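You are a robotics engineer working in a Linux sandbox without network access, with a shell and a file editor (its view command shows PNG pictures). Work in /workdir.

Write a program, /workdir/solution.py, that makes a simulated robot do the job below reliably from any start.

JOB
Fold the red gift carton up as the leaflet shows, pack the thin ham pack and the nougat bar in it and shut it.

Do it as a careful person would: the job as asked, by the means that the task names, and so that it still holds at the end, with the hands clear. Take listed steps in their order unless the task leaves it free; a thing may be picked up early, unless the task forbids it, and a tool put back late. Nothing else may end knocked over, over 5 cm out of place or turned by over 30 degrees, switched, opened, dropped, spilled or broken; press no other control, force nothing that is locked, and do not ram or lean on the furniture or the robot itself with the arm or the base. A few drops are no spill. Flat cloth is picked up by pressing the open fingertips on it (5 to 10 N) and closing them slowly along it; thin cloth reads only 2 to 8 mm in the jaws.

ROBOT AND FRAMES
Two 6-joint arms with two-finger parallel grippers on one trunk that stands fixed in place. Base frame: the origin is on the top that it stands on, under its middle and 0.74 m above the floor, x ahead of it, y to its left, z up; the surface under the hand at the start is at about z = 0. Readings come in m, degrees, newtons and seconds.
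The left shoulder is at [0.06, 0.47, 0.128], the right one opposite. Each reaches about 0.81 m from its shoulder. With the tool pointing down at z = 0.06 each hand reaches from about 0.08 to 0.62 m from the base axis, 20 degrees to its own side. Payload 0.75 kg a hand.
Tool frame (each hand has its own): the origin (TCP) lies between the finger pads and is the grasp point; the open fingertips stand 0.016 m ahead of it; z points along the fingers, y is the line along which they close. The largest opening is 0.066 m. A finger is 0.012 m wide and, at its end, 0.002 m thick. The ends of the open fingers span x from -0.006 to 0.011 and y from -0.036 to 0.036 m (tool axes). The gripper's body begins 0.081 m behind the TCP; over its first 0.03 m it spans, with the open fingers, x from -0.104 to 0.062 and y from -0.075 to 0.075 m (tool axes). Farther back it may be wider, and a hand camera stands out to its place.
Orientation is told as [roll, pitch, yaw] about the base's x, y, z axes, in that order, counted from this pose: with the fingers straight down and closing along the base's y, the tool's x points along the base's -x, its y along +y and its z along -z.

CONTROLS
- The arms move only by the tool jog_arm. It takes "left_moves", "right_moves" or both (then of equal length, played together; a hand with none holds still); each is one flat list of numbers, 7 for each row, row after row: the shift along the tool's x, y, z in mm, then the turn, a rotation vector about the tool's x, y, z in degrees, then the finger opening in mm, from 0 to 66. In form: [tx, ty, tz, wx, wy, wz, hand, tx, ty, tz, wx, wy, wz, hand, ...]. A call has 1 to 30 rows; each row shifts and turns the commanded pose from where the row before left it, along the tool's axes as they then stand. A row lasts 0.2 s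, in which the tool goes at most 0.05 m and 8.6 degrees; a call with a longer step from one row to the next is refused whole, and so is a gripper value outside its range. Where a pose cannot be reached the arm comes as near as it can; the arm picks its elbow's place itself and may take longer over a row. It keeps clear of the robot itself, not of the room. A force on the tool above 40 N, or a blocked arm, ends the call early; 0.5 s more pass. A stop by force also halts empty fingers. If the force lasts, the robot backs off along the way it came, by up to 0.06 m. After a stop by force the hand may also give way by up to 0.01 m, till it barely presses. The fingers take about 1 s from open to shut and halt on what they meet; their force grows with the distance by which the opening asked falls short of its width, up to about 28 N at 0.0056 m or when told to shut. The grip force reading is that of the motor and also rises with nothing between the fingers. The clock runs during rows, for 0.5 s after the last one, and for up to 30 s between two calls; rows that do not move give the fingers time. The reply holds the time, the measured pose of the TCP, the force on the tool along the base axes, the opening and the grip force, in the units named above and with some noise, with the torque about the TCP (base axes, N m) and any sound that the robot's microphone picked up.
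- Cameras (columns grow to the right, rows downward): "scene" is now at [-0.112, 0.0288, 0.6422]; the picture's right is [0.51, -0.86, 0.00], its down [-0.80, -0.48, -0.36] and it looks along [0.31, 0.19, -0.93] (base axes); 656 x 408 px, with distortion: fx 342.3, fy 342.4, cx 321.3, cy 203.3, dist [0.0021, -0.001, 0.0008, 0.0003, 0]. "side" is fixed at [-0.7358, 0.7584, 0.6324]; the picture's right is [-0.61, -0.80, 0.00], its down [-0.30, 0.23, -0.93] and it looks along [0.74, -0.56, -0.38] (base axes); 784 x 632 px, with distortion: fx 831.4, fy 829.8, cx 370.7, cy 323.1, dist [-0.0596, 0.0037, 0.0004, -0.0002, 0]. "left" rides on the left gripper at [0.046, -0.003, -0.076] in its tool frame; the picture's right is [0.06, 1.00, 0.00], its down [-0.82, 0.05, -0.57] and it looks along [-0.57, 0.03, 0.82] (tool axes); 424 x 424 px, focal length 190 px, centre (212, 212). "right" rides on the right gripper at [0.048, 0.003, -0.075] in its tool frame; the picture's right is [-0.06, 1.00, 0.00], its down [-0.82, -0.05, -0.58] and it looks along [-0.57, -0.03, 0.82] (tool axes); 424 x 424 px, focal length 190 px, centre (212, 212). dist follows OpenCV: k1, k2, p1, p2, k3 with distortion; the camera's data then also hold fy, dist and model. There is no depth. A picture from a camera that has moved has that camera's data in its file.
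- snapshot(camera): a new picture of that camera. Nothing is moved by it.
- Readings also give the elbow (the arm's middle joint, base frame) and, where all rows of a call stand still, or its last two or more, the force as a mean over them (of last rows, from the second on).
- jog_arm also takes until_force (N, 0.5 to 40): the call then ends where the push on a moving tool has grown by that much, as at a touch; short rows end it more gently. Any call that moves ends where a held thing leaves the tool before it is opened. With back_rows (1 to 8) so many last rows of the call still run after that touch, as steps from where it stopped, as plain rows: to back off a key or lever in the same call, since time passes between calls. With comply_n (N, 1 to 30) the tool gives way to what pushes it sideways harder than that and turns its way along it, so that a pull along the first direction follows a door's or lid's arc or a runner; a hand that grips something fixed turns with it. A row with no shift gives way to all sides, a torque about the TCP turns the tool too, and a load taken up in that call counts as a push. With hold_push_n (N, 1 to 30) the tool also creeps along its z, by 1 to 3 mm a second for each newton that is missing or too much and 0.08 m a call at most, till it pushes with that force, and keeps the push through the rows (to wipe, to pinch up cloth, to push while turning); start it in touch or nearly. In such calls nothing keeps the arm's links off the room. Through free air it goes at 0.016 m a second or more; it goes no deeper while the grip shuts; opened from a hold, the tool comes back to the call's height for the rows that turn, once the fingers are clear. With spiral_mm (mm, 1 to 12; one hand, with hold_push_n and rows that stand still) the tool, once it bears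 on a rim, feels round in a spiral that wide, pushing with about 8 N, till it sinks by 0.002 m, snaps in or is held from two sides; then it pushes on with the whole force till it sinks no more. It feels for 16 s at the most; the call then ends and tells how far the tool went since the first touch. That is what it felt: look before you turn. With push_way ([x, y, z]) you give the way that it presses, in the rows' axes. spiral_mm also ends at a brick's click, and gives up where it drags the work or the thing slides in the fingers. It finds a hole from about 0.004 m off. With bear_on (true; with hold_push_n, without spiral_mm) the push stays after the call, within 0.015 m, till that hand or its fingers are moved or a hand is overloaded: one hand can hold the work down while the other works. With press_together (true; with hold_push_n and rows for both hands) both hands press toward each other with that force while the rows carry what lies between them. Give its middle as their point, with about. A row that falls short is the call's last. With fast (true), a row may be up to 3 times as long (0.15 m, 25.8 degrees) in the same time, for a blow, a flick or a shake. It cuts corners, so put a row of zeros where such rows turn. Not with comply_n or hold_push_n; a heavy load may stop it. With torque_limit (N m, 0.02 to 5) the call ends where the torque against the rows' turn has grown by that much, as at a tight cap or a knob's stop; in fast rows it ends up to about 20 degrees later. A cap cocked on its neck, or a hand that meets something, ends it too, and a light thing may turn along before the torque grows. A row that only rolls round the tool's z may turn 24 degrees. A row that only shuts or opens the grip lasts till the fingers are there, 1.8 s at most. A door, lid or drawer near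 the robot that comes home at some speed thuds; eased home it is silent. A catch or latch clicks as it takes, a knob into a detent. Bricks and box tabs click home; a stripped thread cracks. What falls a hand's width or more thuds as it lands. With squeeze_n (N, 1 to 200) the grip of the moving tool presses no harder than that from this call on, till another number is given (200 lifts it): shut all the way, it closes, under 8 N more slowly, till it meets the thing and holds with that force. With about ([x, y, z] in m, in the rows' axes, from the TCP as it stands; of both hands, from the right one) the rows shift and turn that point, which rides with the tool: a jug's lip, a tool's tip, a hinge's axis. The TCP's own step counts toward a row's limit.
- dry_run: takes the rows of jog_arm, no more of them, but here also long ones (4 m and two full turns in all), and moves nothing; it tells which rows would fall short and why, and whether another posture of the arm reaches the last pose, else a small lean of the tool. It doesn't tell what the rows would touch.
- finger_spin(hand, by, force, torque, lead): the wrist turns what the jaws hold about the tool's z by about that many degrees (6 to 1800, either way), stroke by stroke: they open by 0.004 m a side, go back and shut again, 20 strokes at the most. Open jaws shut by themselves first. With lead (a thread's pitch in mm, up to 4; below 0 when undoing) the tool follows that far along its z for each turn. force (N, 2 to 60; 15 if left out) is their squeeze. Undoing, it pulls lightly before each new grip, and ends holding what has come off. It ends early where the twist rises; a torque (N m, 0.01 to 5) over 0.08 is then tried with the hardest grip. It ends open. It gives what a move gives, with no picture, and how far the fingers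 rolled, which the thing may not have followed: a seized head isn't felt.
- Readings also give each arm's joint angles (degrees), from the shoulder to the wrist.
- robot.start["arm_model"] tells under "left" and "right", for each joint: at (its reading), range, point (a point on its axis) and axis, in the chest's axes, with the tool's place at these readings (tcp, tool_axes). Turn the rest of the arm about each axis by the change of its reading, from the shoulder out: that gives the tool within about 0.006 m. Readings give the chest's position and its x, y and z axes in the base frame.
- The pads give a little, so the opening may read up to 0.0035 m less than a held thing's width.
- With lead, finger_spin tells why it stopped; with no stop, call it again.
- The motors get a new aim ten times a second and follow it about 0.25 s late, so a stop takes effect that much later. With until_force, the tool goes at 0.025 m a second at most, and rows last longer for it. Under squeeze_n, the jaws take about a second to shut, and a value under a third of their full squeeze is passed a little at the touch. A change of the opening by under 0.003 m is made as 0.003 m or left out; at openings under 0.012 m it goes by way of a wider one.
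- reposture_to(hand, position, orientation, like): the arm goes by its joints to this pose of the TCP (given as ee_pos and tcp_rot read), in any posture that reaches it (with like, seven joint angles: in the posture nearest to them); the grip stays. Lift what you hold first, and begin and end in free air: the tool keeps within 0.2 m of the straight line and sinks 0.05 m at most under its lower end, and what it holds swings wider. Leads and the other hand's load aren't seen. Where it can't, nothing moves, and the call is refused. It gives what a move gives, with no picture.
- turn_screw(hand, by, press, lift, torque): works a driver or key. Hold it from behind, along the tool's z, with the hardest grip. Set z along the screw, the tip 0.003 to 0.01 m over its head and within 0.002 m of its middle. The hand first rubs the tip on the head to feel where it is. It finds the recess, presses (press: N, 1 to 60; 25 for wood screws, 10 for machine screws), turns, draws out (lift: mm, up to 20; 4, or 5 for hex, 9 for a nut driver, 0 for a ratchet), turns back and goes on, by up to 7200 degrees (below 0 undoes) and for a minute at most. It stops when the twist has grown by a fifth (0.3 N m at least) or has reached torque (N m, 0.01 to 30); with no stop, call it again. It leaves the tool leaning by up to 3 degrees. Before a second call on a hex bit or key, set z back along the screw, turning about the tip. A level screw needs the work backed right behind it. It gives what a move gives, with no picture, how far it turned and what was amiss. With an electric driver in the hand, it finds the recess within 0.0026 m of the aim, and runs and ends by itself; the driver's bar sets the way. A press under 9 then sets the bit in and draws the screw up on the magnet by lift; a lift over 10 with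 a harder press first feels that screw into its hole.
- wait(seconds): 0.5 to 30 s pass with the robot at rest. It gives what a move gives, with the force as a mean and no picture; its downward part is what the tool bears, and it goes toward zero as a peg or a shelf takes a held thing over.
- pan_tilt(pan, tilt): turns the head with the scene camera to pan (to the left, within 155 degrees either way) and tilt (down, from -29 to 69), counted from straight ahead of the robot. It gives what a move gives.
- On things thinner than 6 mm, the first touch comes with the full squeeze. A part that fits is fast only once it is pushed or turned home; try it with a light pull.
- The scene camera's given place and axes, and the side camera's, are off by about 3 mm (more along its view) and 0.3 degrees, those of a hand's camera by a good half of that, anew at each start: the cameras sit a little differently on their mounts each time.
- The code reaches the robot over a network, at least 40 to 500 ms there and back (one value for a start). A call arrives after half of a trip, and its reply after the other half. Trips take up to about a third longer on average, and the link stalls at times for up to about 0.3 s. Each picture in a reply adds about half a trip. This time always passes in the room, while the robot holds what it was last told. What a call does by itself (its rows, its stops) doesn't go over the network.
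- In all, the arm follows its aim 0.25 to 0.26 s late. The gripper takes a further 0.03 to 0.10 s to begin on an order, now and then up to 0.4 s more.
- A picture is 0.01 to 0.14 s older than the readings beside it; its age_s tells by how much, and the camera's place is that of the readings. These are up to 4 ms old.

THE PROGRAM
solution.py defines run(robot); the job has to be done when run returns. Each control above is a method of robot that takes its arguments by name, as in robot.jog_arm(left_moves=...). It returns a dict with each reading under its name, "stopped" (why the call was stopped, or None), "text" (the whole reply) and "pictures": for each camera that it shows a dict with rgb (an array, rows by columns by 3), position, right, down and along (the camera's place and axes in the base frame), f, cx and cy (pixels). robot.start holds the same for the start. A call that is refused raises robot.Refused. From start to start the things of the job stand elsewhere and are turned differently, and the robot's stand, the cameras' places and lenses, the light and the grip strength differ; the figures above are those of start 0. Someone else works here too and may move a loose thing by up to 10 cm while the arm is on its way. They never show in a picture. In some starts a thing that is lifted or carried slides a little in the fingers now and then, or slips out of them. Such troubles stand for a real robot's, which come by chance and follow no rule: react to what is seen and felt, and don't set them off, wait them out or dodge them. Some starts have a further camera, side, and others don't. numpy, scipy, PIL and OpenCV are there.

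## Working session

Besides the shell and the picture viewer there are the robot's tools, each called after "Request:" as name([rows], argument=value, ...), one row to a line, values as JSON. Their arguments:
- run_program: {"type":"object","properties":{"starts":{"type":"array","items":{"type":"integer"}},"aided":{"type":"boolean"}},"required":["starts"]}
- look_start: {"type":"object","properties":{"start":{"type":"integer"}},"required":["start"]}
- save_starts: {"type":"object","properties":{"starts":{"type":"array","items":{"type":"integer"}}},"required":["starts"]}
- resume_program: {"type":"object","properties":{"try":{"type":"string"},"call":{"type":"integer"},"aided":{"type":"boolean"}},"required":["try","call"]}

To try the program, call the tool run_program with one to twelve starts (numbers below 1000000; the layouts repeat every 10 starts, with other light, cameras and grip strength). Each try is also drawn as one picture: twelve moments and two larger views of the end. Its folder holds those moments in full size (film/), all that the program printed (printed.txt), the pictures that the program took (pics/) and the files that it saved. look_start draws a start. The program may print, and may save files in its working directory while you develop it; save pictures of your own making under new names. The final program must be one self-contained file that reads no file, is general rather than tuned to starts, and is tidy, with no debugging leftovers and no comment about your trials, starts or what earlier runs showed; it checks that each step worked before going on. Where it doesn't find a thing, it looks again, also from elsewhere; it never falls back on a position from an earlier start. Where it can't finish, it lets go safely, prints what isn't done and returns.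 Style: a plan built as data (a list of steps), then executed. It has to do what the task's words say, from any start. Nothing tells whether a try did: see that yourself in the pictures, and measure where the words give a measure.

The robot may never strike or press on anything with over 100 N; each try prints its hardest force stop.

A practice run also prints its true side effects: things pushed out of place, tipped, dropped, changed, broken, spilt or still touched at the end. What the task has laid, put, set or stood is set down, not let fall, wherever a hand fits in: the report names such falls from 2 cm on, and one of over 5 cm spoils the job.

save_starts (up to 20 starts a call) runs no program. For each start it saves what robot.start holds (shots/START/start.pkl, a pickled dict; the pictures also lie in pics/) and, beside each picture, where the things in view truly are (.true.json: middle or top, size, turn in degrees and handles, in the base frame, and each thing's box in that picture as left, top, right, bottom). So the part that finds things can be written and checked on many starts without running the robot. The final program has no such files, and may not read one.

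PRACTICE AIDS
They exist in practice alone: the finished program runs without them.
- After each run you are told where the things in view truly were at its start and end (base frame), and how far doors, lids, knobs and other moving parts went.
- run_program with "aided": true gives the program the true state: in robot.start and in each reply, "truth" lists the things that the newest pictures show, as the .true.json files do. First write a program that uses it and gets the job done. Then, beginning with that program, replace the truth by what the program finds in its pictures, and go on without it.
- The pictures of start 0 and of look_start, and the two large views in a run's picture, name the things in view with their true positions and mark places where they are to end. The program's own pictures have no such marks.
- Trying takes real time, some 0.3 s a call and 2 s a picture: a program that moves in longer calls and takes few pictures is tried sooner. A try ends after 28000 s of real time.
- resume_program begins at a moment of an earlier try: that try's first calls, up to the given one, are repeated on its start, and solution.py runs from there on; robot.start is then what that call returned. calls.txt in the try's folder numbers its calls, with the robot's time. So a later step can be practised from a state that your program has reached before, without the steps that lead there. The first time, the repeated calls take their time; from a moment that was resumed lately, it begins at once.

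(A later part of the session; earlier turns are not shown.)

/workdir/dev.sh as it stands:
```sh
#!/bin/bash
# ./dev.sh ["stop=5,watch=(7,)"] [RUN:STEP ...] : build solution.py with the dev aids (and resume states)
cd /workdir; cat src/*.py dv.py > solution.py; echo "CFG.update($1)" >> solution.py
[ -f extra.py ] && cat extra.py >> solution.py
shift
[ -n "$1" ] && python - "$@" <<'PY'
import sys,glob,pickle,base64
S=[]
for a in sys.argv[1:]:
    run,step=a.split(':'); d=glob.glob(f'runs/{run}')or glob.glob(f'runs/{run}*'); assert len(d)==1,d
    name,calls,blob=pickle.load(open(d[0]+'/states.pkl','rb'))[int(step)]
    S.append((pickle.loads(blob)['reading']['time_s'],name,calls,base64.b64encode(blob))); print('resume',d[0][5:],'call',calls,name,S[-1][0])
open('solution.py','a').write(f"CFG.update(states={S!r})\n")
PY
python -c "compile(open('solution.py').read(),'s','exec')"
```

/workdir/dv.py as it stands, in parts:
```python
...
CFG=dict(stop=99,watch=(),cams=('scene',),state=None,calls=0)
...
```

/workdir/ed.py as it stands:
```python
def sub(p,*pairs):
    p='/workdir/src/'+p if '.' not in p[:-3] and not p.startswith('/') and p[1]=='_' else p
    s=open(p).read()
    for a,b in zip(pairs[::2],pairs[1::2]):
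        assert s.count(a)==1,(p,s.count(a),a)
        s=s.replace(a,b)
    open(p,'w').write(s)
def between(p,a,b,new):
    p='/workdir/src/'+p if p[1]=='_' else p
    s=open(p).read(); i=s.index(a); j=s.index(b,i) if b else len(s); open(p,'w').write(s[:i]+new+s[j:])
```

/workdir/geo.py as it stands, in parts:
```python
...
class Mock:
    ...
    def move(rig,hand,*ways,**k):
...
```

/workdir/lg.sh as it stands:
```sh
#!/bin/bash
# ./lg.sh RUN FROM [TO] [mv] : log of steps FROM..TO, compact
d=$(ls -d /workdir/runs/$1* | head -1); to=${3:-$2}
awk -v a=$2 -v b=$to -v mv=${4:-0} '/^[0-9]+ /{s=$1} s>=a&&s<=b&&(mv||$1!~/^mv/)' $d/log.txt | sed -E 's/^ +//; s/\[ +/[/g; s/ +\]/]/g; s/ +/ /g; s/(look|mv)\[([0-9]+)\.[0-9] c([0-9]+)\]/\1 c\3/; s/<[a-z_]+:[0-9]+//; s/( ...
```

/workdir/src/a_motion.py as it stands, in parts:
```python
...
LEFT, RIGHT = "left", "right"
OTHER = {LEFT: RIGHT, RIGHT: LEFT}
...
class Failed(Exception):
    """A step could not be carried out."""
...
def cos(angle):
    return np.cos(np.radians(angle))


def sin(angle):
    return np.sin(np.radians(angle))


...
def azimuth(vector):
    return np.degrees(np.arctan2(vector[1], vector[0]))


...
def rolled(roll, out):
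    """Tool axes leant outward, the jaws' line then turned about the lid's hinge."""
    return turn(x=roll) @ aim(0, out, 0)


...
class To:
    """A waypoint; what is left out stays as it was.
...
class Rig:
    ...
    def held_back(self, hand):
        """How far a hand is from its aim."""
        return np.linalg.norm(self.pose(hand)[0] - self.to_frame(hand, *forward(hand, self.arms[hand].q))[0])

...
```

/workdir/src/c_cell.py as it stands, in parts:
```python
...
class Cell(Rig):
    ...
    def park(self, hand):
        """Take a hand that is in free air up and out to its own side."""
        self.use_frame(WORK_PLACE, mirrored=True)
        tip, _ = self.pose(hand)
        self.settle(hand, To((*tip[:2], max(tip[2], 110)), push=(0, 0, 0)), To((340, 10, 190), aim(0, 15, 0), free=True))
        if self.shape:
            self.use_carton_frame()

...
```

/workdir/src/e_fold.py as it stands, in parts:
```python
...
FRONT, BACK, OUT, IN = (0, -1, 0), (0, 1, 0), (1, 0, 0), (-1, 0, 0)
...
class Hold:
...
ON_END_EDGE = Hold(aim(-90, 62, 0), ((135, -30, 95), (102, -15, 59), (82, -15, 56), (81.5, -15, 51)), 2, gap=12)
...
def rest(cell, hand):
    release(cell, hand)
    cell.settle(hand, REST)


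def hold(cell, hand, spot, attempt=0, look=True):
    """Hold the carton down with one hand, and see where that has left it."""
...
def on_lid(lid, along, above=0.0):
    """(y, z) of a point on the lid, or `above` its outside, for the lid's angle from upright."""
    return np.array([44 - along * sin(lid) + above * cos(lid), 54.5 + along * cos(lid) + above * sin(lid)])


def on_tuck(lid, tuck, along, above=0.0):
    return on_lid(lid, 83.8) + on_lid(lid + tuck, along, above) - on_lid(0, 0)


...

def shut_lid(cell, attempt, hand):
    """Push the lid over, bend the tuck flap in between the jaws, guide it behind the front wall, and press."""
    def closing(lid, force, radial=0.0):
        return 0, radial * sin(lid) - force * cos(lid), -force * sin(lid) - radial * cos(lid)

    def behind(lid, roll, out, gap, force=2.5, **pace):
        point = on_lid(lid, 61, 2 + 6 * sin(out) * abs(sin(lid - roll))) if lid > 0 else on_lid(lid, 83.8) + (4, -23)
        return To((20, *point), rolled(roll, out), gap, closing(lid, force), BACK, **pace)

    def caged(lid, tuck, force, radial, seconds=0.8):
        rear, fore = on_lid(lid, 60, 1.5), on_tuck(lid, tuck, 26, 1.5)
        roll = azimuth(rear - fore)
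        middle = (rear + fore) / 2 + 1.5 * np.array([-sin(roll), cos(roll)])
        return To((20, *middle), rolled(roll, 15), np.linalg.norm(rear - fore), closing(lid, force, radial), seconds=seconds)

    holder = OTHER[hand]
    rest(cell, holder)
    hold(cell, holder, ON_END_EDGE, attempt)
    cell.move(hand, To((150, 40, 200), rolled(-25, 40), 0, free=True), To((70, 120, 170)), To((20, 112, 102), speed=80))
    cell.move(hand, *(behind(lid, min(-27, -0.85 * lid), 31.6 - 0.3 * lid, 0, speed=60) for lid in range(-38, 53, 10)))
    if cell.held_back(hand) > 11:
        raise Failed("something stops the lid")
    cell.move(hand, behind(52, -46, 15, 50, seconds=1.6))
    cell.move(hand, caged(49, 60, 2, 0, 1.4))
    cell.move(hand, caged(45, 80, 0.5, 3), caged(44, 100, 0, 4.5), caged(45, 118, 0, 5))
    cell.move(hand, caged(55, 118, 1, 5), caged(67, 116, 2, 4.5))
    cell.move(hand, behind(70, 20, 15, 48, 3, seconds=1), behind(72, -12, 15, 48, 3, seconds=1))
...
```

```bash
cd /workdir && for r in 100 101 102 104 105 107 108 109 113 119 103 106; do echo "== $r"; W=150 ./lg.sh 075_start$r 23 23 1 | sed 's/|H.*F[0-9]*//' | grep "shut_lid\|^look" | head -8 | cut -c1-150; done
```

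```text
== 100
look c432 hold:1151 err[-2.3 -1.2 0.6] n193/0.91 ~B:87 ~lid:-39 
look c435 hold:1164 err[-2.1 -0.9 1.3] n188/0.92 ~B:87 ~lid:-38 
c436 shut_lid:1502 r to[20 112 102] e[0.1 -0.3 -1.8] F[4 -5 0] w0.0 
c437 shut_lid:1503 r to[20 -2 95] e[-0.9 -0.5 -1.8] F[4 -4 1] w0.0 B=91 lid=50 
c438 shut_lid:1506 r to[20 -19 113] e[1.5 3.3 -2.1] F[-5 8 1] w50.1 lid=47 
c439 shut_lid:1507 r to[20 -23 99] e[-1.1 -3.2 -1] F[-4 4 2] w44.2 lid=49 tuck=59 
c440 shut_lid:1508 r to[20 -14 91] e[-1 -7 -3.9] F[-3 -2 3] w29.1 lid=56 tuck=106 
c441 shut_lid:1509 r to[20 -23 70] e[-1.1 -4.6 -4.7] F[-2 -3 3] w28.8 lid=75 
== 101
look c436 hold:1151 err[1.6 5.8 -0.8] n181/0.86 ~B:88 ~lid:-36 
look c439 hold:1164 err[1.5 6.6 -0.3] n184/0.89 ~B:89 ~lid:-35 
c440 shut_lid:1502 r to[20 112 102] e[-0.2 -1.1 -2.8] F[2 -2 2] w0.0 
c441 shut_lid:1503 r to[20 -2 95] e[-0.8 1.1 -1] F[3 -3 1] w0.0 B=91 lid=48 
c442 shut_lid:1506 r to[20 -19 113] e[1.8 3.9 -2.4] F[-4 7 -1] w49.8 lid=47 
c443 shut_lid:1507 r to[20 -23 99] e[-1 -3.9 -1.8] F[-3 3 2] w43.8 lid=52 tuck=55 
c444 shut_lid:1508 r to[20 -14 91] e[-0.3 -7.2 -4.3] F[-2 -2 2] w27.7 lid=59 tuck=101 moved[0.4 3 2] 
c445 shut_lid:1509 r to[20 -23 70] e[-0.6 -3.7 -4.9] F[-2 -2 3] w29.2 lid=75 
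== 102
look c437 hold:1151 err[-0.6 4.1 0.1] n192/0.91 ~B:88 ~lid:-39 
look c440 hold:1164 err[-0 4.5 -0.5] n209/0.99 ~B:88 ~lid:-38 
c441 shut_lid:1502 r to[20 112 102] e[0.6 -1.4 -0.2] F[3 -5 0] w0.0 moved[2 -0.1 1] 
c442 shut_lid:1503 r to[20 -2 95] e[-0.8 -1.2 -2] F[4 -4 2] w0.0 B=91 lid=51 
c443 shut_lid:1506 r to[20 -19 113] e[1.1 1.7 -1.5] F[-5 7 0] w50.4 lid=48 
c444 shut_lid:1507 r to[20 -23 99] e[-0.5 -4.6 -2] F[-4 3 2] w44.5 lid=50 tuck=58 
c445 shut_lid:1508 r to[20 -14 91] e[-0.6 -6.2 -3.6] F[-3 -2 4] w28.0 lid=55 tuck=112 
c446 shut_lid:1509 r to[20 -23 70] e[-0.4 -4.3 -5.1] F[-1 -4 4] w27.7 lid=74 
== 104
look c474 hold:1151 err[-3.8 5.9 0.3] n164/0.82 ~B:88 ~lid:-38 
look c477 hold:1164 err[-3.6 5.9 1.1] n185/0.88 ~B:88 ~lid:-38 
c478 shut_lid:1502 r to[20 112 102] e[-0.3 -0.5 1.1] F[-0 1 2] w0.0 
c479 shut_lid:1503 r to[20 -2 95] e[-0.3 1.7 -2.5] F[3 -5 0] w0.0 B=92 lid=49 
c480 shut_lid:1506 r to[20 -19 113] e[2.9 5.2 -2] F[-4 9 0] w50.3 lid=44 
c481 shut_lid:1507 r to[20 -23 99] e[-1 -2.6 -0.2] F[-2 3 2] w44.6 lid=49 tuck=59 
c482 shut_lid:1508 r to[20 -14 91] e[-1.2 -4.8 -3.6] F[-3 -2 2] w28.5 lid=55 tuck=115 
c483 shut_lid:1509 r to[20 -23 70] e[-1.1 -2.7 -3] F[-1 -4 3] w29.1 lid=71 
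== 105
look c461 hold:1151 err[3.5 3.4 -0.7] n161/0.81 ~B:87 ~lid:-34 
look c464 hold:1164 err[3.3 2.8 -0.9] n175/0.88 ~B:87 ~lid:-35 
c465 shut_lid:1502 r to[20 112 102] e[-1.9 -0.7 -1.2] F[2 -2 -1] w0.0 
c466 shut_lid:1503 r to[20 -2 95] e[-0.5 0.7 -1.5] F[3 -4 2] w0.0 B=92 lid=48 
c467 shut_lid:1506 r to[20 -19 113] e[2 3.1 -1.6] F[-5 9 0] w50.3 lid=47 
c468 shut_lid:1507 r to[20 -23 99] e[-1.7 -4.1 -0.6] F[-5 3 2] w44.0 lid=50 tuck=58 
c469 shut_lid:1508 r to[20 -14 91] e[-1.8 -8.6 -2.8] F[-3 -3 4] w27.4 lid=57 tuck=106 
c470 shut_lid:1509 r to[20 -23 70] e[-1.7 -6 -4.7] F[-3 -3 4] w30.3 lid=76 tuck=104 
== 107
look c428 hold:1151 err[2.9 4.9 -1.5] n183/0.86 ~B:88 ~lid:-37 
look c431 hold:1164 err[3.8 4.8 -0.3] n187/0.89 ~B:88 ~lid:-38 
c432 shut_lid:1502 r to[20 112 102] e[0.2 -0.3 -1.2] F[2 -4 -0] w0.0 
c433 shut_lid:1503 r to[20 -2 95] e[-0.2 1.1 0.5] F[3 -3 2] w0.0 B=91 lid=48 
c434 shut_lid:1506 r to[20 -19 113] e[2.1 3 -1.6] F[-5 6 1] w50.4 
c435 shut_lid:1507 r to[20 -23 99] e[-0.9 -3.8 -1.1] F[-3 2 2] w44.3 lid=50 tuck=57 
!! 1080.4 jog_arm shut_lid:1508 stopped in row 12 (right hand): the held thing left the tool
c439 shut_lid:1508 r to[20 -14 91] e[-1 -7.4 -3.8] F[-3 -3 2] w27.4 lid=56 tuck=109 
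== 108
look c431 hold:1151 err[-0.2 3.8 -0.7] n179/0.85 ~B:87 ~lid:-36 
look c434 hold:1164 err[-0.6 3.5 0.3] n187/0.93 ~B:88 ~lid:-36 
c435 shut_lid:1502 r to[20 112 102] e[-0.5 0.3 -1.7] F[2 -3 0] w0.0 
c436 shut_lid:1503 r to[20 -2 95] e[0 1.7 -1.9] F[3 -3 1] w0.0 B=92 lid=49 
c437 shut_lid:1506 r to[20 -19 113] e[1.8 4.2 -2.3] F[-6 8 1] w50.3 lid=47 
c438 shut_lid:1507 r to[20 -23 99] e[-0.6 -3.8 -1.5] F[-5 4 2] w44.1 lid=51 tuck=54 
c439 shut_lid:1508 r to[20 -14 91] e[-0.5 -7.2 -4.1] F[-2 -3 3] w28.1 lid=58 tuck=106 
c440 shut_lid:1509 r to[20 -23 70] e[-0.5 -5 -4.9] F[-0 -2 4] w27.9 lid=76 
== 109
look c483 hold:1151 err[5.8 4.8 -0.4] n180/0.87 ~B:88 ~lid:-38 
look c486 hold:1164 err[6.4 5 -0.8] n192/0.94 ~B:88 ~lid:-37 
c487 shut_lid:1502 r to[20 112 102] e[-0.3 0.6 -2.4] F[2 -4 1] w0.0 
c488 shut_lid:1503 r to[20 -2 95] e[-0.3 0.6 -1.5] F[4 -3 2] w0.0 B=91 lid=48 
c489 shut_lid:1506 r to[20 -19 113] e[1.4 3.4 -2.6] F[-5 8 0] w50.2 
c490 shut_lid:1507 r to[20 -23 99] e[-1.1 -4.5 -0.4] F[-3 4 1] w44.5 tuck=58 
c491 shut_lid:1508 r to[20 -14 91] e[-0.3 -6.3 -2.5] F[-3 -3 4] w27.8 lid=55 tuck=108 
c492 shut_lid:1509 r to[20 -23 70] e[-0.2 -4 -4.7] F[-1 -3 3] w27.8 lid=74 
== 113
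look c450 hold:1151 err[-0.8 -3.4 -0.7] n185/0.84 ~B:89 ~lid:-35 
look c453 hold:1164 err[0.2 -3.6 -0.3] n190/0.91 ~B:89 ~lid:-37 
c454 shut_lid:1502 r to[20 112 102] e[0.8 -0.1 -2.4] F[2 -3 0] w0.0 
c455 shut_lid:1503 r to[20 -2 95] e[1 0.5 -1.5] F[3 -1 2] w0.0 B=91 lid=49 moved[1.9 -1.2 -1] 
c456 shut_lid:1506 r to[20 -19 113] e[2.3 4.5 -2.5] F[-5 7 -0] w49.8 lid=45 
c457 shut_lid:1507 r to[20 -23 99] e[0.2 -4.5 -1.3] F[-2 2 3] w43.9 lid=51 tuck=57 moved[0.9 -2.1 -1] 
c458 shut_lid:1508 r to[20 -14 91] e[1.5 -5.9 -4.3] F[-2 -1 4] w28.2 lid=60 tuck=95 moved[-2.6 7.1 5] 
c459 shut_lid:1509 r to[20 -23 70] e[0.8 -3.9 -3.4] F[0 -3 6] w28.6 F=91 lid=75 tuck=84 moved[-0.6 3.1 2] 
== 119
look c469 hold:1151 err[5.3 4.5 -0.7] n208/0.90 ~B:87 ~lid:-38 
look c472 hold:1164 err[5.9 4.8 -0.9] n213/0.97 ~B:88 ~lid:-39 
c473 shut_lid:1502 r to[20 112 102] e[-0.5 -0.5 -1.8] F[3 -5 1] w0.0 
c474 shut_lid:1503 r to[20 -2 95] e[0.8 1.2 -1.3] F[4 -4 3] w0.0 B=91 lid=48 
c475 shut_lid:1506 r to[20 -19 113] e[2.3 3 -1.9] F[-5 8 0] w50.4 lid=45 moved[1.9 -2.1 -1] 
c476 shut_lid:1507 r to[20 -23 99] e[-0.4 -4.2 -0.8] F[-4 2 2] w44.4 lid=50 tuck=58 
c477 shut_lid:1508 r to[20 -14 91] e[0.3 -6.8 -4.5] F[-2 -3 4] w28.7 lid=56 tuck=115 
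c478 shut_lid:1509 r to[20 -23 70] e[0.1 -4.3 -5.2] F[-0 -5 3] w28.3 lid=74 
== 103
== 106
look c411 hold:1151 err[1.2 5.7 -0.2] n176/0.88 ~B:88 ~lid:-37 
look c414 hold:1164 err[1.8 5.5 -0.5] n180/0.92 ~B:88 ~lid:-38 
c415 shut_lid:1502 r to[20 112 102] e[-0.6 0.7 -0.7] F[3 -3 0] w0.0 
c416 shut_lid:1503 r to[20 -2 95] e[-0.4 0.8 -0.3] F[2 -3 2] w0.0 B=91 lid=47 
c417 shut_lid:1506 r to[20 -19 113] e[1.7 3.8 -3.2] F[-4 7 1] w50.4 
c418 shut_lid:1507 r to[20 -23 99] e[-0.1 -3.9 -1.6] F[-4 3 2] w44.3 lid=50 tuck=57 
c419 shut_lid:1508 r to[20 -14 91] e[-0.6 -7.1 -4.2] F[-2 -2 2] w28.4 lid=57 tuck=110 
c420 shut_lid:1509 r to[20 -23 70] e[-0.2 -5.4 -4.7] F[-2 -3 3] w28.4 lid=75 
```

```bash
cd /workdir && cat ed.py && python - <<'EOF'
from ed import *
sub('e_fold.py',
'''        return To((20, *point), rolled(roll, out), gap, closing(lid, force), BACK, **pace)''',
'''        return To((BY_HOLDER, *point), rolled(roll, out), gap, closing(lid, force), BACK, **pace)''',
'''        return To((20, *middle), rolled(roll, 15), np.linalg.norm(rear - fore), closing(lid, force, radial), seconds=seconds)''',
'''        return To((BY_HOLDER, *middle), rolled(roll, 15), np.linalg.norm(rear - fore), closing(lid, force, radial),
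                  seconds=seconds)''',
'''To((70, 120, 170)), To((20, 112, 102), speed=80))''',
'''To((BY_HOLDER + 50, 120, 170)),
              To((BY_HOLDER, 112, 102), speed=80))''',
'''def shut_lid(cell, attempt, hand):''',
'''BY_HOLDER = -35     # a push on the lid this near to the holding hand doesn't turn the carton


def shut_lid(cell, attempt, hand):''')
EOF
cat geo.py | head -120; python geo.py from=23 to=23
```

```text
def sub(p,*pairs):
    p='/workdir/src/'+p if '.' not in p[:-3] and not p.startswith('/') and p[1]=='_' else p
    s=open(p).read()
    for a,b in zip(pairs[::2],pairs[1::2]):
        assert s.count(a)==1,(p,s.count(a),a)
        s=s.replace(a,b)
    open(p,'w').write(s)
def between(p,a,b,new):
    p='/workdir/src/'+p if p[1]=='_' else p
    s=open(p).read(); i=s.index(a); j=s.index(b,i) if b else len(s); open(p,'w').write(s[:i]+new+s[j:])
"kinematic stand-in with clearances:  python geo.py [x y yaw] [-v -q -f -a] [from=N to=N]"
import sys,pickle,json,runpy,os,numpy as np,cv2
from scipy.spatial import cKDTree, ConvexHull
import glob
for f_ in sorted(glob.glob('/workdir/src/*.py')): exec(compile(open(f_).read(),os.path.basename(f_),'exec'))
np.set_printoptions(precision=1,suppress=True,linewidth=200)
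def box(x,y,z): return np.array([[a,b,c] for a in x for b in y for c in z],float)
def grip_parts(w):
    P={}
    for s,n in ((1,'fingerA'),(-1,'fingerB')):
        P[n]=np.vstack([box((-3,9),(s*w/2,s*(w/2+1.5)),(16,)),box((-22,22),(s*(w/2+4.2),s*(w/2+25)),(-35,)),box((-28,26),(s*(w/2+5.3),s*(w/2+25)),(-48,)),box((-26,16),(s*(w/2+5.3),s*(w/2+25)),(-70,))])
    P['rail']=box((-26,16),(-76,76),(-96,-70)); P['cam']=box((30,63),(-21,21),(-100,-68)); P['motor']=box((-40,12),(-20,20),(-132,-96)); P['dummy']=box((-116,-60),(-21,21),(-136,-95)); P['wrist']=box((-30,30),(-30,30),(-215,-132))
    return {k:v-FINGERTIP for k,v in P.items()}
_c={}
def cloud(V,step=3.):
    key=(V.round(1).tobytes(),step)
    if key not in _c:
        out=[]
        for a,b,c in V[ConvexHull(V,qhull_options='QJ').simplices]:
            n=int(max(np.linalg.norm(b-a),np.linalg.norm(c-a),np.linalg.norm(c-b))/step)+1; i,j=np.mgrid[:n+1,:n+1]; m=i+j<=n
            out.append(a+np.outer(i[m]/n,b-a)+np.outer(j[m]/n,c-a))
        P=np.vstack(out); _c[key]=P[np.unique((P/step*1.3).round(),axis=0,return_index=True)[1]]
    return _c[key]
PAN=[('floor',None,None,None,[(-85.6,-43.5),(85.6,-43.5),(85.6,43.5),(-85.6,43.5)]),
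 ('F','floor',(0,-43.5),(-1,0),[(-82.3,-43.5),(-82.3,-96.3),(82.3,-96.3),(82.3,-43.5)]),('B','floor',(0,43.5),(1,0),[(-82.3,43.5),(-82.3,96.5),(82.3,96.5),(82.3,43.5)]),
 ('lid','B',(0,96.5),(1,0),[(-74.3,96.5),(-74.3,180.3),(74.3,180.3),(74.3,96.5)]),('tuck','lid',(0,180.3),(1,0),[(-70,180.3),(-69,210),(-63,223),(-55,227),(55,227),(63,223),(69,210),(70,180.3)])]
for s,n in ((-1,'L'),(1,'R')):
    m=lambda P:[(s*x,y) for x,y in P]; ear=[(82.3,47),(118,47),(122.5,52),(122,80),(98,94),(82.3,96.3)]
    PAN+=[(n+'fe','F',(s*82.3,0),(0,-s),m([(x,-y) for x,y in ear])),(n+'be','B',(s*82.3,0),(0,-s),m(ear)),(n+'o','floor',(s*85.6,0),(0,-s),m([(85.6,-45),(138.7,-45),(138.7,45),(85.6,45)])),
     (n+'t',n+'o',(s*138.7,0),(0,-s),m([(138.7,-41),(145.5,-41),(145.5,41),(138.7,41)])),(n+'i',n+'t',(s*145.5,0),(0,-s),m([(145.5,-41),(197,-38),(197,38),(145.5,41)])),
     (n+'w','lid',(s*74.3,0),(0,-s),m([(74.3,99),(85,101),(100,113),(112,128),(118,140),(118,160),(74.3,175)]))]
def carton(ang,place):
    T={None:(turn(z=place[2]),np.array([place[0],place[1],0.]))}; out={}
    for n,par,piv,ax,poly in PAN:
        R,t=T[par]
        if piv: r=turn(*(np.r_[ax,0]*ang.get(n,0))); p=np.r_[piv,1.5]; R,t=R@r,t+R@(p-r@p)
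        T[n]=R,t; out[n]=(np.array([[x,y,z] for x,y in poly for z in (0,3.)]),R,t)
    return out
def depth(V,P):
    "signed distance bound of points P to hull V"
    key=V.round(1).tobytes()
    if key not in _c: _c[key]=np.unique(ConvexHull(V).equations.round(4),axis=0)
    E=_c[key]; return (P@E[:,:3].T+E[:,3]).max(1).min()
def clearances(poses,gaps,ang,place,lim=8):
    out={}; G={}
    for h,(p,R) in poses.items(): G[h]={k:(V,cloud(V,2. if k[0]=='f' else 6.)@R.T+p) for k,V in grip_parts(round(gaps[h]/2)*2).items()}
    C=carton(ang,place)
    for h in G:
        for k,(V,P) in G[h].items():
            n=h[0]+'.'+k; out[n,'table']=P[:,2].min(); out[n,'post']=(np.hypot(P[:,0]+P[:,2]*.15,P[:,1])-np.where(P[:,2]<80,52,25)).min()
            for m,(W,R,t) in C.items():
                Q=(P-t)@R
                if np.all(Q.min(0)<W.max(0)+lim) and np.all(Q.max(0)>W.min(0)-lim): out[n,m]=depth(W,Q)
    if len(G)==2:
        p,R=poses[RIGHT]
        for k,(V,P) in G[LEFT].items():
            Q=(P-p)@R
            for m,(W,_) in G[RIGHT].items():
                if np.all(Q.min(0)<W.max(0)+30) and np.all(Q.max(0)>W.min(0)-30): out['l.'+k,'r.'+m]=depth(W,Q)-15
    return {k:v for k,v in out.items() if v<lim}
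def draw(poses,gaps,ang,place,views=((0,89),(0,0),(90,0),(35,30)),size=330,scale=.75):
    F=[]; Rc=turn(z=place[2]); c=np.array([place[0],place[1],0])
    for m,(W,R,t) in carton(ang,place).items(): F.append((W@R.T+t,(60,60,220)))
    for h,(p,R) in poses.items():
        for k,V in grip_parts(gaps[h]).items(): F.append((V@R.T+p,(200,120,60) if h==LEFT else (60,160,60)))
    ims=[]
    for az,el in views:
        im=np.full((size,size,3),255,np.uint8); M=turn(x=el-90)@turn(z=-az); T=[]
        for V,col in F:
            U=((V-c)@Rc-[0,20,80])@M.T; H=ConvexHull(U,qhull_options='QJ')
            T+=[(U[s],col,e) for s,e in zip(H.simplices,H.equations) if e[2]>0]
        zb=np.full((size,size),-1e9)
        for U,col,e in T:
            m=np.zeros((size,size),np.uint8); cv2.fillConvexPoly(m,np.c_[size/2+U[:,0]*scale,size/2-U[:,1]*scale].round().astype(np.int32),1); y,x=np.nonzero(m)
            z=np.clip(-(e[0]*(x-size/2)/scale+e[1]*(size/2-y)/scale+e[3])/max(e[2],1e-3),U[:,2].min(),U[:,2].max()); k=z>zb[y,x]; zb[y[k],x[k]]=z[k]; im[y[k],x[k]]=np.array(col)*(.65+.35*(e[:3]@[.4,.6,.7]))
        ims.append(im)
    return np.hstack(ims)
class Refused(Exception): pass
SHORT={'front':'F','back':'B','lid':'lid','tuck':'tuck'}
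for s_ in ('left','right'):
    for n_,k_ in (('front ear','fe'),('back ear','be'),('outer wall','o'),('wall top','t'),('inner wall','i'),('wing','w')): SHORT[s_+' '+n_]=s_[0].upper()+k_
class Mock:
    Refused=Refused
    def __init__(s,n):
        s.start=pickle.load(open(f'/workdir/shots/{n}/start.pkl','rb')); s.t=0; s.n=0; s.rig=None; s.bad=[]
        s.q={h:np.delete(s.start[h+'_joint angles'],2)*JOINT_SIGN[h] for h in SIDE}; s.o={h:66. for h in SIDE}; s.cmd={h:forward(h,s.q[h]) for h in SIDE}; s.text=''
    def rep(s):
        s.n+=1; r=dict(stopped=None,text=s.text,pictures={},time_s=round(s.t,1))
        for h in SIDE:
            q=s.rig.arms[h].q-s.rig.arms[h].offset if s.rig else s.q[h]; p,R=forward(h,q); r[h+'_ee_pos']=list((p-R@FINGERTIP)/1000); r[h+'_tcp_rot']=list(Rotation.from_matrix(R@POINTING_DOWN).as_euler('xyz',degrees=True))
            r[h+'_wrist_force']=[0,0,0];r[h+'_wrist_torque']=[0,0,0];r[h+'_gripper_width']=max(8,s.o[h])/1000;r[h+'_gripper_force']=0
            r[h+'_joint angles']=list(np.insert(q*JOINT_SIGN[h],2,0))
        return r
    def jog_arm(s,left_moves=None,right_moves=None,**k):
        for h,m in ((LEFT,left_moves),(RIGHT,right_moves)):
            if m is None: continue
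            m=np.reshape(m,(-1,7)); assert len(m)<=30
            for row in m:
                assert np.linalg.norm(row[:3])<=50 and np.linalg.norm(row[3:6])<=8.6 and 0<=row[6]<=66.0001,(h,row)
                p,R=s.cmd[h]; R2=R@turn(*row[3:6]); s.cmd[h]=(p-R@FINGERTIP+R@row[:3]+R2@FINGERTIP,R2); W=np.array([7,4,8,7,4,7]); JOINT_LOW[:]-=W; JOINT_HIGH[:]+=W; q=inverse(h,*s.cmd[h]); JOINT_LOW[:]+=W; JOINT_HIGH[:]-=W
                if q is None: s.bad.append((h,s.cmd[h][0].round()))
                else: s.q[h]=q
                s.o[h]=row[6]
        s.t+=.7+.2*len(left_moves or right_moves)/7; return s.rep()
    def reposture_to(s,hand,position,orientation,like=None):
        R=Rotation.from_euler('xyz',orientation,degrees=True).as_matrix()@POINTING_DOWN; s.cmd[hand]=(np.array(position)*1000+R@FINGERTIP,R); return s.rep()
    def snapshot(s,camera): s.t+=.4; return dict(pictures={camera:s.start['pictures'][camera]})
    def pan_tilt(s,**k): return s.rep()
    def wait(s,seconds): s.t+=seconds; return s.rep()
def where():
    f=sys._getframe(2); o=[]
    while f.f_code.co_filename.endswith(('_motion.py','_cell.py','_table.py','_fold.py','_plan.py')): o.append(f'{f.f_code.co_name}:{f.f_lineno}'); f=f.f_back
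    return '<'.join(o[:3])
_cm=Arm.command; _mv=Rig.move
def simulate(place,first=6,last=99,clear=True,verbose=False,goods={'ham pack':(90,255,90),'nougat bar':(90,-255,90)},offs=None):
    m=Mock(0); cell=Cell(m); m.rig=cell; shots=[]; trace=[]; lim=np.full(6,999.)
    for h in SIDE:
        if offs is not None: cell.arms[h].offset=offs[h]; cell.arms[h].adopt(cell.reading)
    def look(s,loose=None,cameras=None): s.shape={**flat_blank(place),**s.folds}; s.use_carton_frame(); return s.shape
    Cell.look=look; G=globals(); G['check_grip']=G['check_fold']=lambda *a:None; G['offset_of']=lambda *a:0.; G['goods_picture']=lambda c,p:p; G['slide_blank']=G['spare_place']=lambda *a:None; Rig.has_room=lambda *a:True
23 shut the lid
([], 87, 37, array([93. ,  6.2,  0.6, 59.5, 13.1, 64.1]))
```

```bash
cd /workdir && sed -n 120,200p geo.py; python geo.py from=23 to=23 -v -a | cut -c1-200 | head -60
```

```text
    Cell.look=look; G=globals(); G['check_grip']=G['check_fold']=lambda *a:None; G['offset_of']=lambda *a:0.; G['goods_picture']=lambda c,p:p; G['slide_blank']=G['spare_place']=lambda *a:None; Rig.has_room=lambda *a:True
    Cell.picture=lambda s,c:None
    Goods.find=lambda s,p,mid,reach,*a:(1,np.array(goods[s.name],float)) if reach!=45 else (0,None)
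    cell.places={g:np.array(goods[g.name],float) for g in (HAM,NOUGAT)}
    real=_cm
    def command(a,q,push): trace.append((q.copy(),a.gap)); return real(a,q,push)
    def move(rig,hand,*ways,**k):
        trace.clear(); before=(rig.arms[hand].q,rig.arms[hand].gap); Arm.command=command
        try: _mv(rig,hand,*ways,**k)
        finally: Arm.command=real
        tr=[before]+trace; n=len(tr); worst={}; w=where(); ang={SHORT[k]:v for k,v in rig.folds.items() if k in SHORT}; o=OTHER[hand]
        Q=np.array([t[0] for t in tr]); np.minimum(lim,np.minimum(Q-JOINT_LOW,JOINT_HIGH-Q).min(0),out=lim)
        for i in (list(range(1,n,2))+[n-1]) if clear else [n-1]:
            P={hand:forward(hand,tr[i][0]),o:forward(o,rig.arms[o].q)}; W={hand:tr[i][1],o:rig.arms[o].gap}
            if clear:
                for k,v in clearances(P,W,ang,place).items():
                    if v<worst.get(k,(99,))[0]: worst[k]=(v,i)
        free=any(x.free for x in ways)
        skip=lambda k: 'finger' in k[0] and not k[1].startswith('r.') and k[1]!='post' and '-f' not in sys.argv and not free
        out=' '.join(f'{a}/{b}:{v:.0f}@{i}' for (a,b),(v,i) in worst.items() if not skip((a,b)) and (a[0]==hand[0] or b.startswith('r.')) and (v<5 or '-a' in sys.argv or b.startswith('r.')))
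        if out or verbose: print(f'  {len(shots)} {w} {hand[0]} n={n-1}{" free" if free else ""}',out,*([tr[-1][0].round().astype(int)] if verbose else []))
        shots.append((P,W,ang,place))
    Rig.move=move
    cell.look()
    cell.anchor(); [cell.park(h) for h in SIDE]
    m.text='heard: click'; fails=[]
    for i,(name,action,args) in enumerate(PLAN):
        if first<=i<=last:
            t=m.t
            if clear: print(i,name)
            if '-r' in sys.argv and action is close_end: cell.folds[args[0]+' inner wall']=70
            try: action(cell,0,*args)
            except Failed as e:
                import traceback; tb=traceback.extract_tb(e.__traceback__); fails.append((name,[f'{f.name}:{f.lineno}' for f in tb[1:3]],str(e)))
                if clear: print('   FAIL',fails[-1])
            if m.bad: fails.append((name,'cmd unreachable',m.bad[0])); m.bad=[]
    withdraw(cell)
    pickle.dump(shots,open('/workdir/v/shots.pkl','wb'))
    return fails,round(m.t),m.n,lim
if __name__=='__main__':
    a=[x for x in sys.argv[1:] if '=' not in x and not x[1:2].isalpha()]; kw=dict(x.split('=') for x in sys.argv[1:] if '=' in x)
    print(simulate(np.array(list(map(float,a))) if a else WORK_PLACE,int(kw.get('from',6)),int(kw.get('to',99)),'-q' not in sys.argv,'-v' in sys.argv))
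  0 settle:356<park:91 l n=21 free  [-18 -21 117 -14  79  72]
  1 settle:356<park:91 r n=35 free  [ 16 -16 112  15  80 -78]
23 shut the lid
  2 settle:356<rest:42<shut_lid:408 l n=17 free  [-31 -17 143 -67  45 104]
  3 settle:356<hold:51<shut_lid:409 l n=16 free  [ -36    0  141 -100   45   45]
  4 hold:59<shut_lid:409 l n=4  [ -42   14  133 -112   43   55]
  5 hold:63<shut_lid:409 l n=7  [ -42   14  133 -112   43   55]
  6 shut_lid:410 r n=28 free  [ 41  50  44  46  78 -48]
  7 shut_lid:412 r n=17  [ 50  61  25  46 106 -27]
  8 shut_lid:415 r n=8  [ 51  61  23  48 110 -23]
  9 shut_lid:416 r n=7  [ 61  35  62  16  76 -33]
  10 shut_lid:417 r n=12  [ 70  27  78 -12  55 -19]
  11 shut_lid:418 r n=8  [ 79  26  90 -47  47  10]
  12 shut_lid:419 r n=10  [ 61  35  65  19  73 -33]
  13 release:37<rest:41<shut_lid:420 l n=7  [ -36    0  141 -100   45   45]
  14 settle:356<rest:42<shut_lid:420 l n=16 free  [-31 -17 143 -67  45 104]
  15 shut_lid:421 r n=7  [ 62  35  68  19  70 -34]
  16 shut_lid:424 r n=12  [ 46   5 102  20  72 -51]
  17 settle:356<rest:42<shut_lid:425 r n=20 free  [  27  -13  139   65   50 -108]
  18 withdraw:44 l n=4  [-31 -17 143 -67  45 104]
  19 withdraw:46 l n=5  [-19 -27 140 -56  60  96]
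  20 settle:356<park:91<withdraw:47 l n=14 free  [-18 -21 117 -14  79  72]
  21 withdraw:44 r n=4  [  27  -13  139   65   50 -108]
  22 withdraw:46 r n=5  [  16  -22  136   56   64 -101]
  23 settle:356<park:91<withdraw:47 r n=14 free  [ 16 -16 112  15  80 -78]
([], 87, 37, array([93. ,  6.2,  0.6, 59.5, 13.1, 64.1]))
```

```bash
cd /workdir && python - <<'EOF'
from ed import *
between('e_fold.py','BY_HOLDER = -35','def shut_lid','')
between('e_fold.py','def shut_lid','    cell.move(hand, behind(70, 20',
'''def shut_lid(cell, attempt, hand):
    """Push the lid over, bend the tuck flap in between the jaws, guide it behind the front wall, and press."""
    def closing(lid, force, radial=0.0):
        return 0, radial * sin(lid) - force * cos(lid), -force * sin(lid) - radial * cos(lid)

    def behind(lid, roll, out, gap, force=2.5, **pace):
        point = on_lid(lid, 61, 2 + 6 * sin(out) * abs(sin(lid - roll))) if lid > 0 else on_lid(lid, 83.8) + (4, -23)
        return To((20, *point), rolled(roll, out), gap, closing(lid, force), BACK, **pace)

    def caged(lid, tuck, depth, radial, seconds=0.8):
        """One fingertip on the lid and one on the flap, each at `depth` from the fold between them."""
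        rear, fore = on_lid(lid, 84.8 - depth, 1.5), on_tuck(lid, tuck, depth + 1, 1.5)
        roll = azimuth(rear - fore)
        middle = (rear + fore) / 2 + 1.5 * np.array([-sin(roll), cos(roll)])
        return To((20, *middle), rolled(roll, 15), np.linalg.norm(rear - fore), closing(lid, 2.3, radial),
                  seconds=seconds)

    holder = OTHER[hand]
    rest(cell, holder)
    hold(cell, holder, ON_END_EDGE, attempt)
    cell.move(hand, To((150, 40, 200), rolled(-25, 40), 0, free=True), To((70, 120, 170)), To((20, 112, 102), speed=80))
    cell.move(hand, *(behind(lid, min(-27, -0.85 * lid), 31.6 - 0.3 * lid, 0, speed=60) for lid in range(-38, 53, 10)))
    if cell.held_back(hand) > 11:
        raise Failed("something stops the lid")
    cell.move(hand, behind(52, -46, 15, 50, seconds=1.6))
    cell.move(hand, caged(48, 58, 25, 0, 1.4), caged(46, 76, 24, 3), caged(45, 92, 22, 4), caged(44, 108, 21, 4),
              caged(42, 122, 21, 3))
    cell.move(hand, caged(55, 122, 21, 3), caged(67, 120, 21, 3))
''')
EOF
cat > extra.py <<'EOF'
def hook(cell,i):
    if i==23: cell.park(RIGHT)
CFG['hook']=hook
EOF
python geo.py from=23 to=23 -q; ./dev.sh "steps=1,watch=(23,),cams=('scene',),split=1,attempts=1" 070_start43:23
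```

```text
([], 86, 36, array([93.7, 20.7, 30.8, 59.5, 19.4, 64.1]))
resume 070_start43 call 401 shut the lid 1075.2
```

Request:
resume_program(try="070_start43", call=401, aided=true)

```text
start 43: the program ran to its end; ended at 1182 s after 89 calls; force stops 0; side effects: none; picture: runs/077_start43/film.png
truly, at the start (base frame, m): red gift carton middle [0.29, 0.275, 0.002], turned -149.0 degrees; thin ham pack middle [0.204, 0.503, 0.009], turned -162.0 degrees; red gift carton inside top [0.292, 0.271, 0.003], turned -149.0 degrees; nougat bar middle [0.098, -0.103, 0.008], turned 176.0 degrees; barrel lid middle [0.31, -0.405, 0.014], turned -90.0 degrees; sealing ring middle [0.31, -0.49, 0.005], turned -90.0 degrees; nozzle holder middle [0.312, -0.572, 0.016], turned -80.0 degrees; red gift carton left front ear middle [0.34, 0.386, 0.002], turned to -0.0 degrees (shut 90.0, open 0.0); red gift carton front wall middle [0.253, 0.334, 0.002], turned to 0.0 degrees (shut 90.0, open 0.0); round nozzle middle [0.215, -0.437, 0.029], turned -90.0 degrees; star nozzle middle [0.215, -0.502, 0.029], turned -90.0 degrees; red gift carton left outer wall middle [0.386, 0.333, 0.002], turned to -0.0 degrees (shut 90.0, open 0.0); red gift carton left wall top middle [0.411, 0.349, 0.002], turned to -0.0 degrees (shut 90.0, open 0.0); nozzle block middle [0.215, -0.532, 0.027], turned -90.0 degrees; red gift carton left back ear middle [0.411, 0.269, 0.002], turned to 0.0 degrees (shut 90.0, open 0.0); red gift carton back wall middle [0.326, 0.215, 0.002], turned to -0.0 degrees (shut 90.0, open 0.0)
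truly, at the end (base frame, m): red gift carton middle [0.31, -0.026, 0.002], turned -84.0 degrees; thin ham pack middle [0.316, -0.025, 0.012], turned 94.0 degrees; nougat bar middle [0.314, -0.026, 0.028], turned 95.0 degrees; barrel lid middle [0.31, -0.405, 0.014], turned -90.0 degrees; round nozzle middle [0.215, -0.437, 0.029], turned -90.0 degrees; sealing ring middle [0.31, -0.49, 0.005], turned -90.0 degrees; star nozzle middle [0.215, -0.502, 0.029], turned -90.0 degrees; red gift carton right wall top middle [0.318, -0.108, 0.054], turned to 93.4 degrees (shut 90.0, open 0.0); red gift carton right lid wing middle [0.315, -0.1, 0.064], turned to 89.6 degrees (shut 90.0, open 0.0); nozzle block middle [0.215, -0.532, 0.027], turned -90.0 degrees; red gift carton right outer wall middle [0.318, -0.111, 0.028], turned to 89.5 degrees (shut 90.0, open 0.0); nozzle holder middle [0.312, -0.572, 0.016], turned -80.0 degrees; red gift carton right inner wall middle [0.318, -0.104, 0.028], turned to 85.8 degrees (shut 90.0, open 0.0); flat nozzle middle [0.215, -0.567, 0.029], turned -90.0 degrees; red gift carton left wall top middle [0.302, 0.057, 0.054], turned to 93.7 degrees (shut 90.0, open 0.0); red gift carton left lid wing middle [0.3, 0.048, 0.064], turned to 91.4 degrees (shut 90.0, open 0.0)
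truly, parts that move: red gift carton left front ear turns from 90 (shut) to 0 (open) degrees: -0 at the start, -0 to -0 on the way, -0 at the end; red gift carton front wall turns from 90 (shut) to 0 (open) degrees: 0 at the start, 0 to 91.5 on the way, 90.7 at the end; red gift carton left outer wall turns from 90 (shut) to 0 (open) degrees: -0 at the start, -0 to 90.5 on the way, 89.5 at the end; red gift carton left wall top turns from 90 (shut) to 0 (open) degrees: -0 at the start, -0 to 94.5 on the way, 93.7 at the end; red gift carton left back ear turns from 90 (shut) to 0 (open) degrees: 0 at the start, 0 to 0 on the way, 0 at the end; red gift carton back wall turns from 90 (shut) to 0 (open) degrees: -0 at the start, -0 to 91.5 on the way, 91.1 at the end; red gift carton right lid wing turns from 90 (shut) to 0 (open) degrees: 89.6 at the start, 89.6 to 89.6 on the way, 89.6 at the end; red gift carton right wall top turns from 90 (shut) to 0 (open) degrees: 93.7 at the start, 93.4 to 93.7 on the way, 93.4 at the end
NOT DONE shut the lid
```

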